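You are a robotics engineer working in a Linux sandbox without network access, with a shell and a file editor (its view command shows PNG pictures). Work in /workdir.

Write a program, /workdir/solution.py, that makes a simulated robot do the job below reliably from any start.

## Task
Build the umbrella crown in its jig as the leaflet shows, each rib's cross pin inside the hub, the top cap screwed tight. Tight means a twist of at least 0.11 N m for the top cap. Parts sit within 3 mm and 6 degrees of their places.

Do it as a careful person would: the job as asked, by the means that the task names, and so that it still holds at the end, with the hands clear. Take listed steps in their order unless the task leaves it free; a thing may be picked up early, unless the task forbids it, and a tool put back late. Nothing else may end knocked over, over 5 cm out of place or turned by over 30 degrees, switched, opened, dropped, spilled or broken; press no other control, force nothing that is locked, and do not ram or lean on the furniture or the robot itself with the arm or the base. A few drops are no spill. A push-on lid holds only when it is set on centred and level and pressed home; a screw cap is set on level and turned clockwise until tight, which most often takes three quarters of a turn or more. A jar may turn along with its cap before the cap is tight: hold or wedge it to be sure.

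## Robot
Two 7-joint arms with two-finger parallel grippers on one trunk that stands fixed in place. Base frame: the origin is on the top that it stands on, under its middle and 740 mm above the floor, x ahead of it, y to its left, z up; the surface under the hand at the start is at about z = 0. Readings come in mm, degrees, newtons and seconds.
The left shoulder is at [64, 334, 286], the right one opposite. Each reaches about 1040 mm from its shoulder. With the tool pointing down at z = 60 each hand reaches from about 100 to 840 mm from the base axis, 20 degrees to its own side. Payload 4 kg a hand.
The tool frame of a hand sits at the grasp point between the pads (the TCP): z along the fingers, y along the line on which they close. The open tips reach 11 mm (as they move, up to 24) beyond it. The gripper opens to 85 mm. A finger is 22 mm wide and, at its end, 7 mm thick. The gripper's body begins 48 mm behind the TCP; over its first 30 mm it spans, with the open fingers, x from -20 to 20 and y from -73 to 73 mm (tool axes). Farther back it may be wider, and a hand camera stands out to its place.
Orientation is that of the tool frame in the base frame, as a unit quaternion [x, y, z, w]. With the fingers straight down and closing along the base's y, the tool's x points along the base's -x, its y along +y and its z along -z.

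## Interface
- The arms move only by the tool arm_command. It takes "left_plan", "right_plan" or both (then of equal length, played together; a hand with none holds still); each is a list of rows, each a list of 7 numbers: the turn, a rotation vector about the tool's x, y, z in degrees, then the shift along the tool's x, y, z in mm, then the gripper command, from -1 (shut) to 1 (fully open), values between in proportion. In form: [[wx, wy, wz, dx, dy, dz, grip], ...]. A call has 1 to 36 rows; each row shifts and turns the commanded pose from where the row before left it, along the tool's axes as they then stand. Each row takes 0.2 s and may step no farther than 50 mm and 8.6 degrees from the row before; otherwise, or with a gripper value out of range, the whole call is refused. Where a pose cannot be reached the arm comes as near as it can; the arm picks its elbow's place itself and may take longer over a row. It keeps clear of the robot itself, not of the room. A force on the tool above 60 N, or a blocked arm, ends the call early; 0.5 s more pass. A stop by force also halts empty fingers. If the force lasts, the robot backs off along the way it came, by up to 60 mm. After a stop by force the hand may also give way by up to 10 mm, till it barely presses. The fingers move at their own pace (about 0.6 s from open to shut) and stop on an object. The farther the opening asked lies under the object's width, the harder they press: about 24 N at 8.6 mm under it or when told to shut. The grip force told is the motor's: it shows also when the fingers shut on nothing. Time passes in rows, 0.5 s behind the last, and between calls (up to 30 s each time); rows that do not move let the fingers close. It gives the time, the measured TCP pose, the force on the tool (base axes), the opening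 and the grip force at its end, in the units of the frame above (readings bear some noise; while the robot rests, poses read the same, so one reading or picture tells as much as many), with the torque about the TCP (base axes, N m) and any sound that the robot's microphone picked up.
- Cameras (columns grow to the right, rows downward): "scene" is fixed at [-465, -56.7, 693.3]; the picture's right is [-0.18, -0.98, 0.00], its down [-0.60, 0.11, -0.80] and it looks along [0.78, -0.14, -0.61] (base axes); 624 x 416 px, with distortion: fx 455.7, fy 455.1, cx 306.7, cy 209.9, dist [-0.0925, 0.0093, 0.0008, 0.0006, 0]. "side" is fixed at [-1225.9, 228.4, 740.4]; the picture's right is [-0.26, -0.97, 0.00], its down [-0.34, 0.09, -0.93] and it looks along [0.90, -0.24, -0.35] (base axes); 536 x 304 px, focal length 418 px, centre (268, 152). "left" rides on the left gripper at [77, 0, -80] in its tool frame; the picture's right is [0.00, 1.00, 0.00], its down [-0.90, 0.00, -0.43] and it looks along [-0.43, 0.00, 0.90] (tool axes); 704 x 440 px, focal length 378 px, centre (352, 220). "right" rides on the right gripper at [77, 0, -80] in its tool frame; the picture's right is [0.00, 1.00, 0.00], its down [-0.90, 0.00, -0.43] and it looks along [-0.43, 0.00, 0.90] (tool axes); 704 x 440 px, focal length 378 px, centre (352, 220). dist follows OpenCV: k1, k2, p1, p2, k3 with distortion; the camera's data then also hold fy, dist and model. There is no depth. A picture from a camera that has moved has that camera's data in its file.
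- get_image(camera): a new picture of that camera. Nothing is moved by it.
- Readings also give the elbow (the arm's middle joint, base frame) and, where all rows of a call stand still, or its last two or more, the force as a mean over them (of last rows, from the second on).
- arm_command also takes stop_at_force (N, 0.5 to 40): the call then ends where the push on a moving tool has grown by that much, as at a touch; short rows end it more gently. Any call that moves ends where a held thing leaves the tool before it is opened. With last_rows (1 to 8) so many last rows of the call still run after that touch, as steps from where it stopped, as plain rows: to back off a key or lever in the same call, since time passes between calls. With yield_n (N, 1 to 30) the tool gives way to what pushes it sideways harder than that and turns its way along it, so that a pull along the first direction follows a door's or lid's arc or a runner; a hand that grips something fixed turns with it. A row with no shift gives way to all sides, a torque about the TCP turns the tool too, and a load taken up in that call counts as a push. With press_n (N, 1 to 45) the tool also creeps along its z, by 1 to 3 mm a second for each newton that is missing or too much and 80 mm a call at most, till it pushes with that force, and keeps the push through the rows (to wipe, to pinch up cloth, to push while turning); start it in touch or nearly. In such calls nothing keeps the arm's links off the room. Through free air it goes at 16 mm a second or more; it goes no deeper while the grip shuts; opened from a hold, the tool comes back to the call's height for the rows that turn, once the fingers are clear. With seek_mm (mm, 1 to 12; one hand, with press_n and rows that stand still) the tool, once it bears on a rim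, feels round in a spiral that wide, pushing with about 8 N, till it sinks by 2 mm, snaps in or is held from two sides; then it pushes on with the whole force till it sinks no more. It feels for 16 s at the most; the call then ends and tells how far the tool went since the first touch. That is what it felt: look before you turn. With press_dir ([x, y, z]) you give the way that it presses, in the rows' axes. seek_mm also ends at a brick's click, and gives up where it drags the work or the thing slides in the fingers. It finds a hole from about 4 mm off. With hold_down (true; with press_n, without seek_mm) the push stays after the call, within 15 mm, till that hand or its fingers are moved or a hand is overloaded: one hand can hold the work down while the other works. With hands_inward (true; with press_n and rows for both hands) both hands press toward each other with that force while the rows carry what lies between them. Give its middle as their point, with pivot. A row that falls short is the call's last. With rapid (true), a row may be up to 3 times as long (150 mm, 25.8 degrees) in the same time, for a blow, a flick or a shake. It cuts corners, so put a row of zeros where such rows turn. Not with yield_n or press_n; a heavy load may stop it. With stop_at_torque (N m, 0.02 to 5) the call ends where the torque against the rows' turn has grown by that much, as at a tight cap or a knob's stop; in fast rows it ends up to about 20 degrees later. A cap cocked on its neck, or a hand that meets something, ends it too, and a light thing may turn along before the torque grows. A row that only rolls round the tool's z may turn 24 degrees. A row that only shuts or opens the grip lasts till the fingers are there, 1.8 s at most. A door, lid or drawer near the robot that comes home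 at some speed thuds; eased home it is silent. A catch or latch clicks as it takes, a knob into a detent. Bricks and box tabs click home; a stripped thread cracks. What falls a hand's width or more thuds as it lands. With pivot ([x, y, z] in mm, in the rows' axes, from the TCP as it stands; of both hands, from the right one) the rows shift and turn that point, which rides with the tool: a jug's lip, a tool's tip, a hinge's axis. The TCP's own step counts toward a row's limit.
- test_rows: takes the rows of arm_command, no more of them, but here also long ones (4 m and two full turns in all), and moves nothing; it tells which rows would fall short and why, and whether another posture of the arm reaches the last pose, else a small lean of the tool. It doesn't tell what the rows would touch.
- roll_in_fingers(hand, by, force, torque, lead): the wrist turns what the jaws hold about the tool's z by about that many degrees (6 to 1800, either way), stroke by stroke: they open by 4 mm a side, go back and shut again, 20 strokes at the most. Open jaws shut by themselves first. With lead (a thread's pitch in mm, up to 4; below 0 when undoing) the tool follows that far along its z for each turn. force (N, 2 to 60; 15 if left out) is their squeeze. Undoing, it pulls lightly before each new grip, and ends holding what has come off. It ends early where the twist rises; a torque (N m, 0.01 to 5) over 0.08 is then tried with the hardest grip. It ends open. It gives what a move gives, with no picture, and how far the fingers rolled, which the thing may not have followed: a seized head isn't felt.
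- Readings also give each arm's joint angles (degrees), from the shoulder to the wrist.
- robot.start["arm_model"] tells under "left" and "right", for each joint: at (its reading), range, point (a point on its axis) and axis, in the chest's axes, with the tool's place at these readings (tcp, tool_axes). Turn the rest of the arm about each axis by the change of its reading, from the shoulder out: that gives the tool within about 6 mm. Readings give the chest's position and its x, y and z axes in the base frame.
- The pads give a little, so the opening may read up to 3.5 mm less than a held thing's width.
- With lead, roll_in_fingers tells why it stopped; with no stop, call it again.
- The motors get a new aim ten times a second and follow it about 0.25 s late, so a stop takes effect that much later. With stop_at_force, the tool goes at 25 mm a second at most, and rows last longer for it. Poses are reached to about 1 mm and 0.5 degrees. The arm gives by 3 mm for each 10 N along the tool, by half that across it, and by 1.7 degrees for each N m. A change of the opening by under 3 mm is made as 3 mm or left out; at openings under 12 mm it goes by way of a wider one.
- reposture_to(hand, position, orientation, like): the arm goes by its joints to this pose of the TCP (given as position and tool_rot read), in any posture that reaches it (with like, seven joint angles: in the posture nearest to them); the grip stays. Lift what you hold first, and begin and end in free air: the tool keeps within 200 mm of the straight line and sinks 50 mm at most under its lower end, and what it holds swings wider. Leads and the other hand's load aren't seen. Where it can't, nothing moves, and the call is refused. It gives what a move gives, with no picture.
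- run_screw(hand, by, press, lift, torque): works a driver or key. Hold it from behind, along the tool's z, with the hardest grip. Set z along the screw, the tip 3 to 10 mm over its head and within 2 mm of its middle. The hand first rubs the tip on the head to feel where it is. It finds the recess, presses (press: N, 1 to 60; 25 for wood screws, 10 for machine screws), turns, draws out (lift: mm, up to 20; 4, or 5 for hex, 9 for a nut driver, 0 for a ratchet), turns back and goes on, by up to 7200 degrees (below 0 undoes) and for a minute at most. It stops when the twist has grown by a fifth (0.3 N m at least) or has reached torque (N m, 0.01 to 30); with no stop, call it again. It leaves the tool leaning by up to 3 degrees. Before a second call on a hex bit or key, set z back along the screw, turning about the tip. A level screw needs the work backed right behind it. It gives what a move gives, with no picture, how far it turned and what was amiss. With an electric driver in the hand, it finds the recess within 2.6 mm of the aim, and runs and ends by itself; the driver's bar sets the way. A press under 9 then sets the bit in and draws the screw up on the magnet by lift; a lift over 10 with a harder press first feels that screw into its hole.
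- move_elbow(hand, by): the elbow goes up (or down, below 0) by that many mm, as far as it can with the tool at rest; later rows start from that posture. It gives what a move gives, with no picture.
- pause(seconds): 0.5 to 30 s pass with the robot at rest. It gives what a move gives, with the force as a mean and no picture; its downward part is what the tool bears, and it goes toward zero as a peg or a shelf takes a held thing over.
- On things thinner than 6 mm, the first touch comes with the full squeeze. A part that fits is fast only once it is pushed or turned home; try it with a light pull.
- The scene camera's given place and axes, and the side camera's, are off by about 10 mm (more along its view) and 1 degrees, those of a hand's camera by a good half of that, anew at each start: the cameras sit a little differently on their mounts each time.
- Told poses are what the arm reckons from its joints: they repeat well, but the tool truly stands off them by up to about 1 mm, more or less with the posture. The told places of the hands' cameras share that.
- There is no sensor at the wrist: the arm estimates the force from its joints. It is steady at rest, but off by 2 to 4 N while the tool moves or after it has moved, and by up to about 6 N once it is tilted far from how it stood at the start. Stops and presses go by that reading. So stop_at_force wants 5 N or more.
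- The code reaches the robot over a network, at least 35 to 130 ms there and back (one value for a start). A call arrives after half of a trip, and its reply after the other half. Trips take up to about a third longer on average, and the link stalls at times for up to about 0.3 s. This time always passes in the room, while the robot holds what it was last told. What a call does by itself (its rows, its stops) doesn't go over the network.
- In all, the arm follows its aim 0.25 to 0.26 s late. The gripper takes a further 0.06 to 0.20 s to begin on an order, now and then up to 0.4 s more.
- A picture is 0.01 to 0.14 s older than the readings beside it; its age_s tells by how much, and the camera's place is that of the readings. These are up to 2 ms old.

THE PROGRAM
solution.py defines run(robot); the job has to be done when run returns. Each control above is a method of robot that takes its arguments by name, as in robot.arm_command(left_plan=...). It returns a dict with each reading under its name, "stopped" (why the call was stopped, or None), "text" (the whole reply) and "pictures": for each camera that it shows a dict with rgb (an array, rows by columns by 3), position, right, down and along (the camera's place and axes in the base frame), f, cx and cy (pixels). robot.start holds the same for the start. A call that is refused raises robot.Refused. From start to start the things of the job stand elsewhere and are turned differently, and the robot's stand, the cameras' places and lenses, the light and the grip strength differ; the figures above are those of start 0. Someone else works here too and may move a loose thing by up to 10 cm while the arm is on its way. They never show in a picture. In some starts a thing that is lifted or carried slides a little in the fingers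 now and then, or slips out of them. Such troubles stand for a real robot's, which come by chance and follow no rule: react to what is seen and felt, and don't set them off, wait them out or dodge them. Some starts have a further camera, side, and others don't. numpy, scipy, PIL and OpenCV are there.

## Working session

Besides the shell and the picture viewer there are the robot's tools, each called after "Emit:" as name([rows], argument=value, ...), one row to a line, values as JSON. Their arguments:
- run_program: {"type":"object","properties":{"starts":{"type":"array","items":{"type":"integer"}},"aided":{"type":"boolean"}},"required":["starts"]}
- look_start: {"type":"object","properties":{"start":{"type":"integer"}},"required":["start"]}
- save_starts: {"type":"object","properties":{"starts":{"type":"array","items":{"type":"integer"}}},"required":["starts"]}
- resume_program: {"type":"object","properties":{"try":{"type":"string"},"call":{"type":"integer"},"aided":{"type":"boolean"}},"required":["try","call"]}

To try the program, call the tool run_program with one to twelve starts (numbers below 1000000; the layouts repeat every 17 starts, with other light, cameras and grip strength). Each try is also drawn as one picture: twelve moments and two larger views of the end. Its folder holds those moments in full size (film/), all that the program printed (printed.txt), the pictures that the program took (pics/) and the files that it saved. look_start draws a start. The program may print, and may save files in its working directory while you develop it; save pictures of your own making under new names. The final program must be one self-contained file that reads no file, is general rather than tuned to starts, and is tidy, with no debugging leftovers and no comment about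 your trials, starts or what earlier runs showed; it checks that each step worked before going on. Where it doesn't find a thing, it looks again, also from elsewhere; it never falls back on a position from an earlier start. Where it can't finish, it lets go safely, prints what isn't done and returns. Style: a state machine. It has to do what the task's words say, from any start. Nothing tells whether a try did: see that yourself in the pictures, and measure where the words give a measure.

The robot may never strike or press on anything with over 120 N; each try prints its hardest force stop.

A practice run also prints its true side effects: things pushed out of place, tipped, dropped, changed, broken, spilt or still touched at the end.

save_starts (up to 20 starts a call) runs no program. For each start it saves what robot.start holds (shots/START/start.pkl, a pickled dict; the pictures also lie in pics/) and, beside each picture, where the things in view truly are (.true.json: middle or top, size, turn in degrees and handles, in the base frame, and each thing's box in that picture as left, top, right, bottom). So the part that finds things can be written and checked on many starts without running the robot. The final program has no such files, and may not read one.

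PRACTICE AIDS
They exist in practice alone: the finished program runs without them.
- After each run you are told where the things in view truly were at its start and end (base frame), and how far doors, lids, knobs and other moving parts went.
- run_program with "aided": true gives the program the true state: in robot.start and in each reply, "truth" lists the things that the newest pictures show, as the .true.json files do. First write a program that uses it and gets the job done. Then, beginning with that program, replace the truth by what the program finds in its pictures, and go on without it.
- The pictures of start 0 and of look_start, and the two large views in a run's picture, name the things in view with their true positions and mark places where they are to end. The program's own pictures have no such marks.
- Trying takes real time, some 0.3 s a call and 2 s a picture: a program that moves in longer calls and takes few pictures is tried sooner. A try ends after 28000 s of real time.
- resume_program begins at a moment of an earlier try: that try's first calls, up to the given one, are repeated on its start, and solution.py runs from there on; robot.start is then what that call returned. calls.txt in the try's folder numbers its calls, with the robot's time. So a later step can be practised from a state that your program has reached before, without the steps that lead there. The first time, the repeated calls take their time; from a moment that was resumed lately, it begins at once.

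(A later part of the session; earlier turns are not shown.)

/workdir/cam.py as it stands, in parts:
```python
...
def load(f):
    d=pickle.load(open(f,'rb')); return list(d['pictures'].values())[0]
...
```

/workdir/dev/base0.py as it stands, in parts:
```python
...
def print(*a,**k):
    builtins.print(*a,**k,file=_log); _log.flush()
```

```bash
cd /workdir && ls runs/054_start441/pics | grep png | sed -n 14,30p | tr '\n' ' '; cat > m55.py <<'EOF'
import glob,cv2,numpy as np,json
def get(q):
    im=cv2.imread(q); cv2.putText(im,q[14:17]+' '+q.split("/")[-1],(5,20),0,0.6,(0,255,255),2); return im
p=[q for q in sorted(glob.glob('runs/054_start441/pics/*.png')) if not '/000_' in q]
calls=[l.split() for l in open('runs/054_start441/calls.txt')]
shots=[c for c in calls if c[3]=='get_image']; print(len(p),len(shots))
sel=[(q,c) for q,c in zip(p,shots) if 185<float(c[1])<228]
for q,c in sel:
    j=json.load(open(q[:-3]+'json')); print(q,c[:2],{k:j[k] for k in j if k in('position','along')})
ims=[get('runs/054_start442/pics/517_left.png'),get('runs/054_start432/pics/399_left.png')]+[get(q) for q,c in sel[:4]]
cv2.imwrite('m55.png',np.vstack([np.hstack(ims[i:i+2]) for i in (0,2,4)]))
EOF
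python3 m55.py
```

```text
045_left.png 047_left.png 049_left.png 053_left.png 058_left.png 062_left.png 074_left.png 078_left.png 080_left.png 085_left.png 089_left.png 096_left.png 100_left.png 103_left.png 107_left.png 120_left.png 122_left.png 87 87
runs/054_start441/pics/100_left.png ['82', '190.7'] {'position': [592.2, 305.4, 225.0], 'along': [-0.6593, -0.3806, -0.6485]}
runs/054_start441/pics/103_left.png ['84', '199.6'] {'position': [539.0, 280.3, 102.9], 'along': [-0.6552, -0.3826, -0.6513]}
runs/054_start441/pics/107_left.png ['88', '203.7'] {'position': [528.0, 274.4, 76.5], 'along': [-0.6464, -0.3818, -0.6606]}
runs/054_start441/pics/120_left.png ['99', '222.1'] {'position': [466.8, 344.6, 263.0], 'along': [-0.3731, -0.2156, -0.9024]}
runs/054_start441/pics/122_left.png ['101', '226.8'] {'position': [465.1, 344.9, 143.0], 'along': [-0.3735, -0.2153, -0.9024]}
```

View /workdir/m55.png

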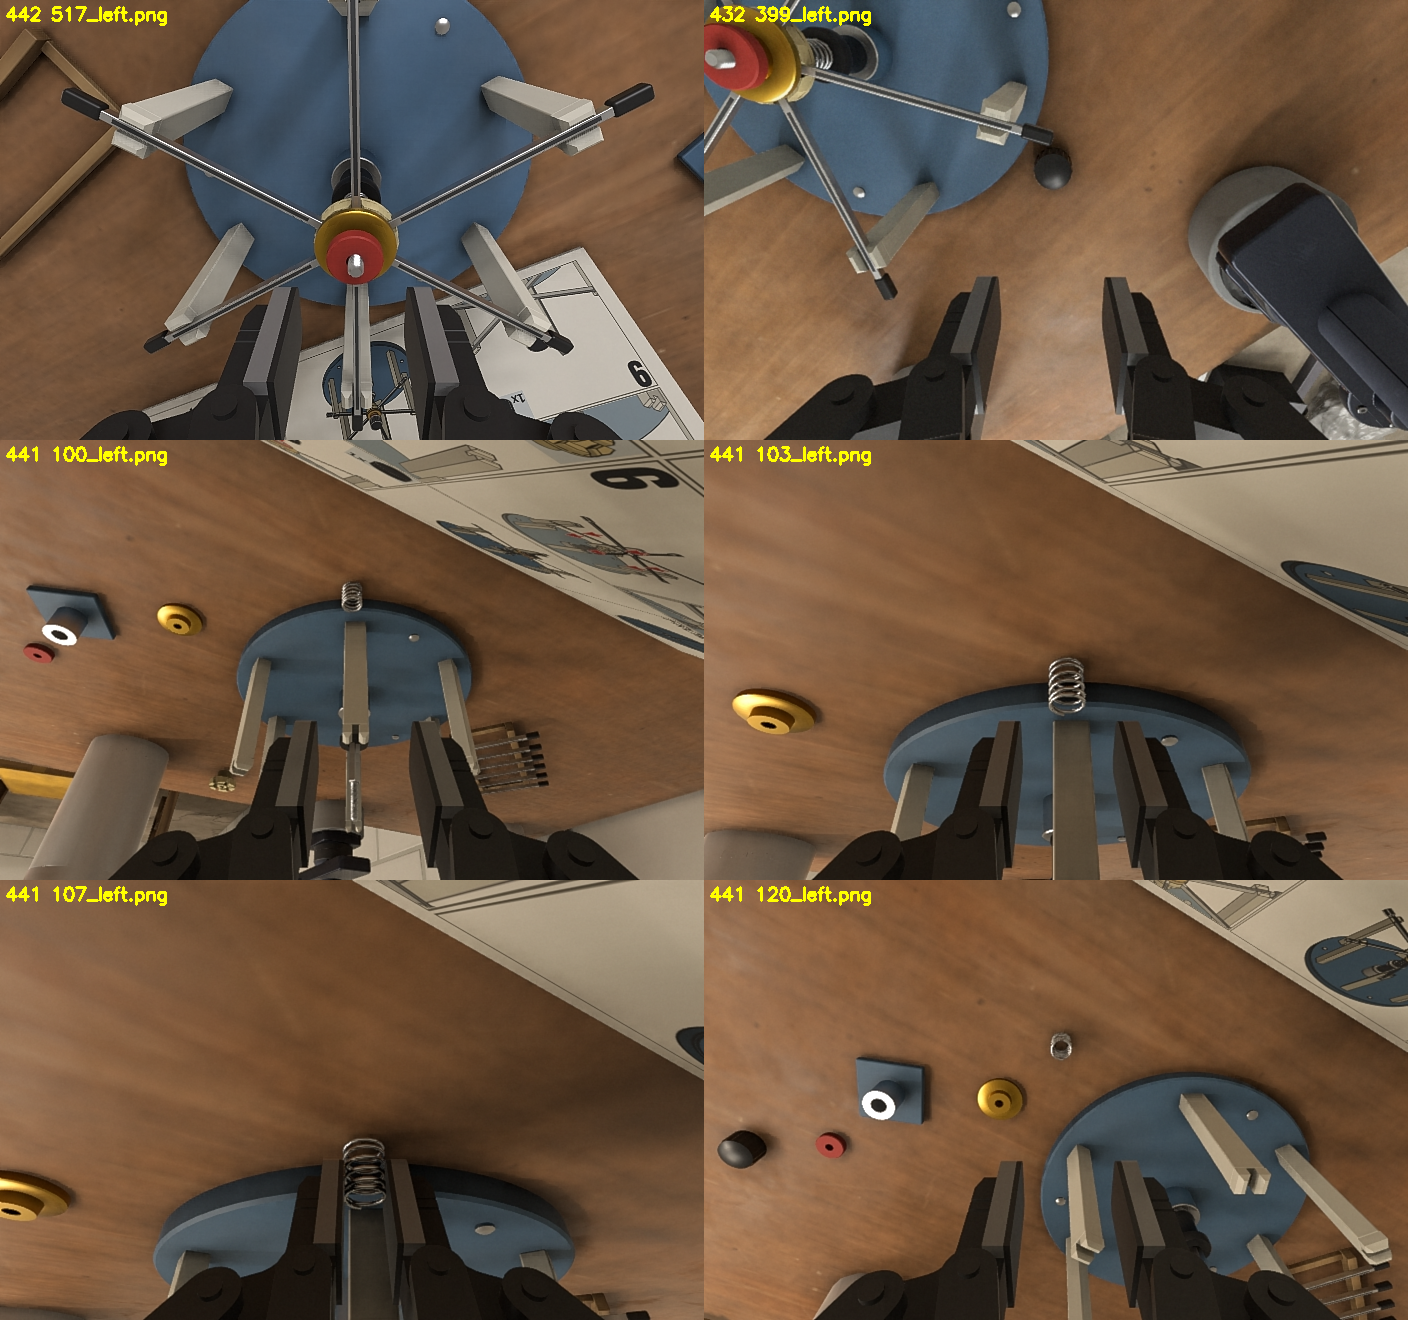

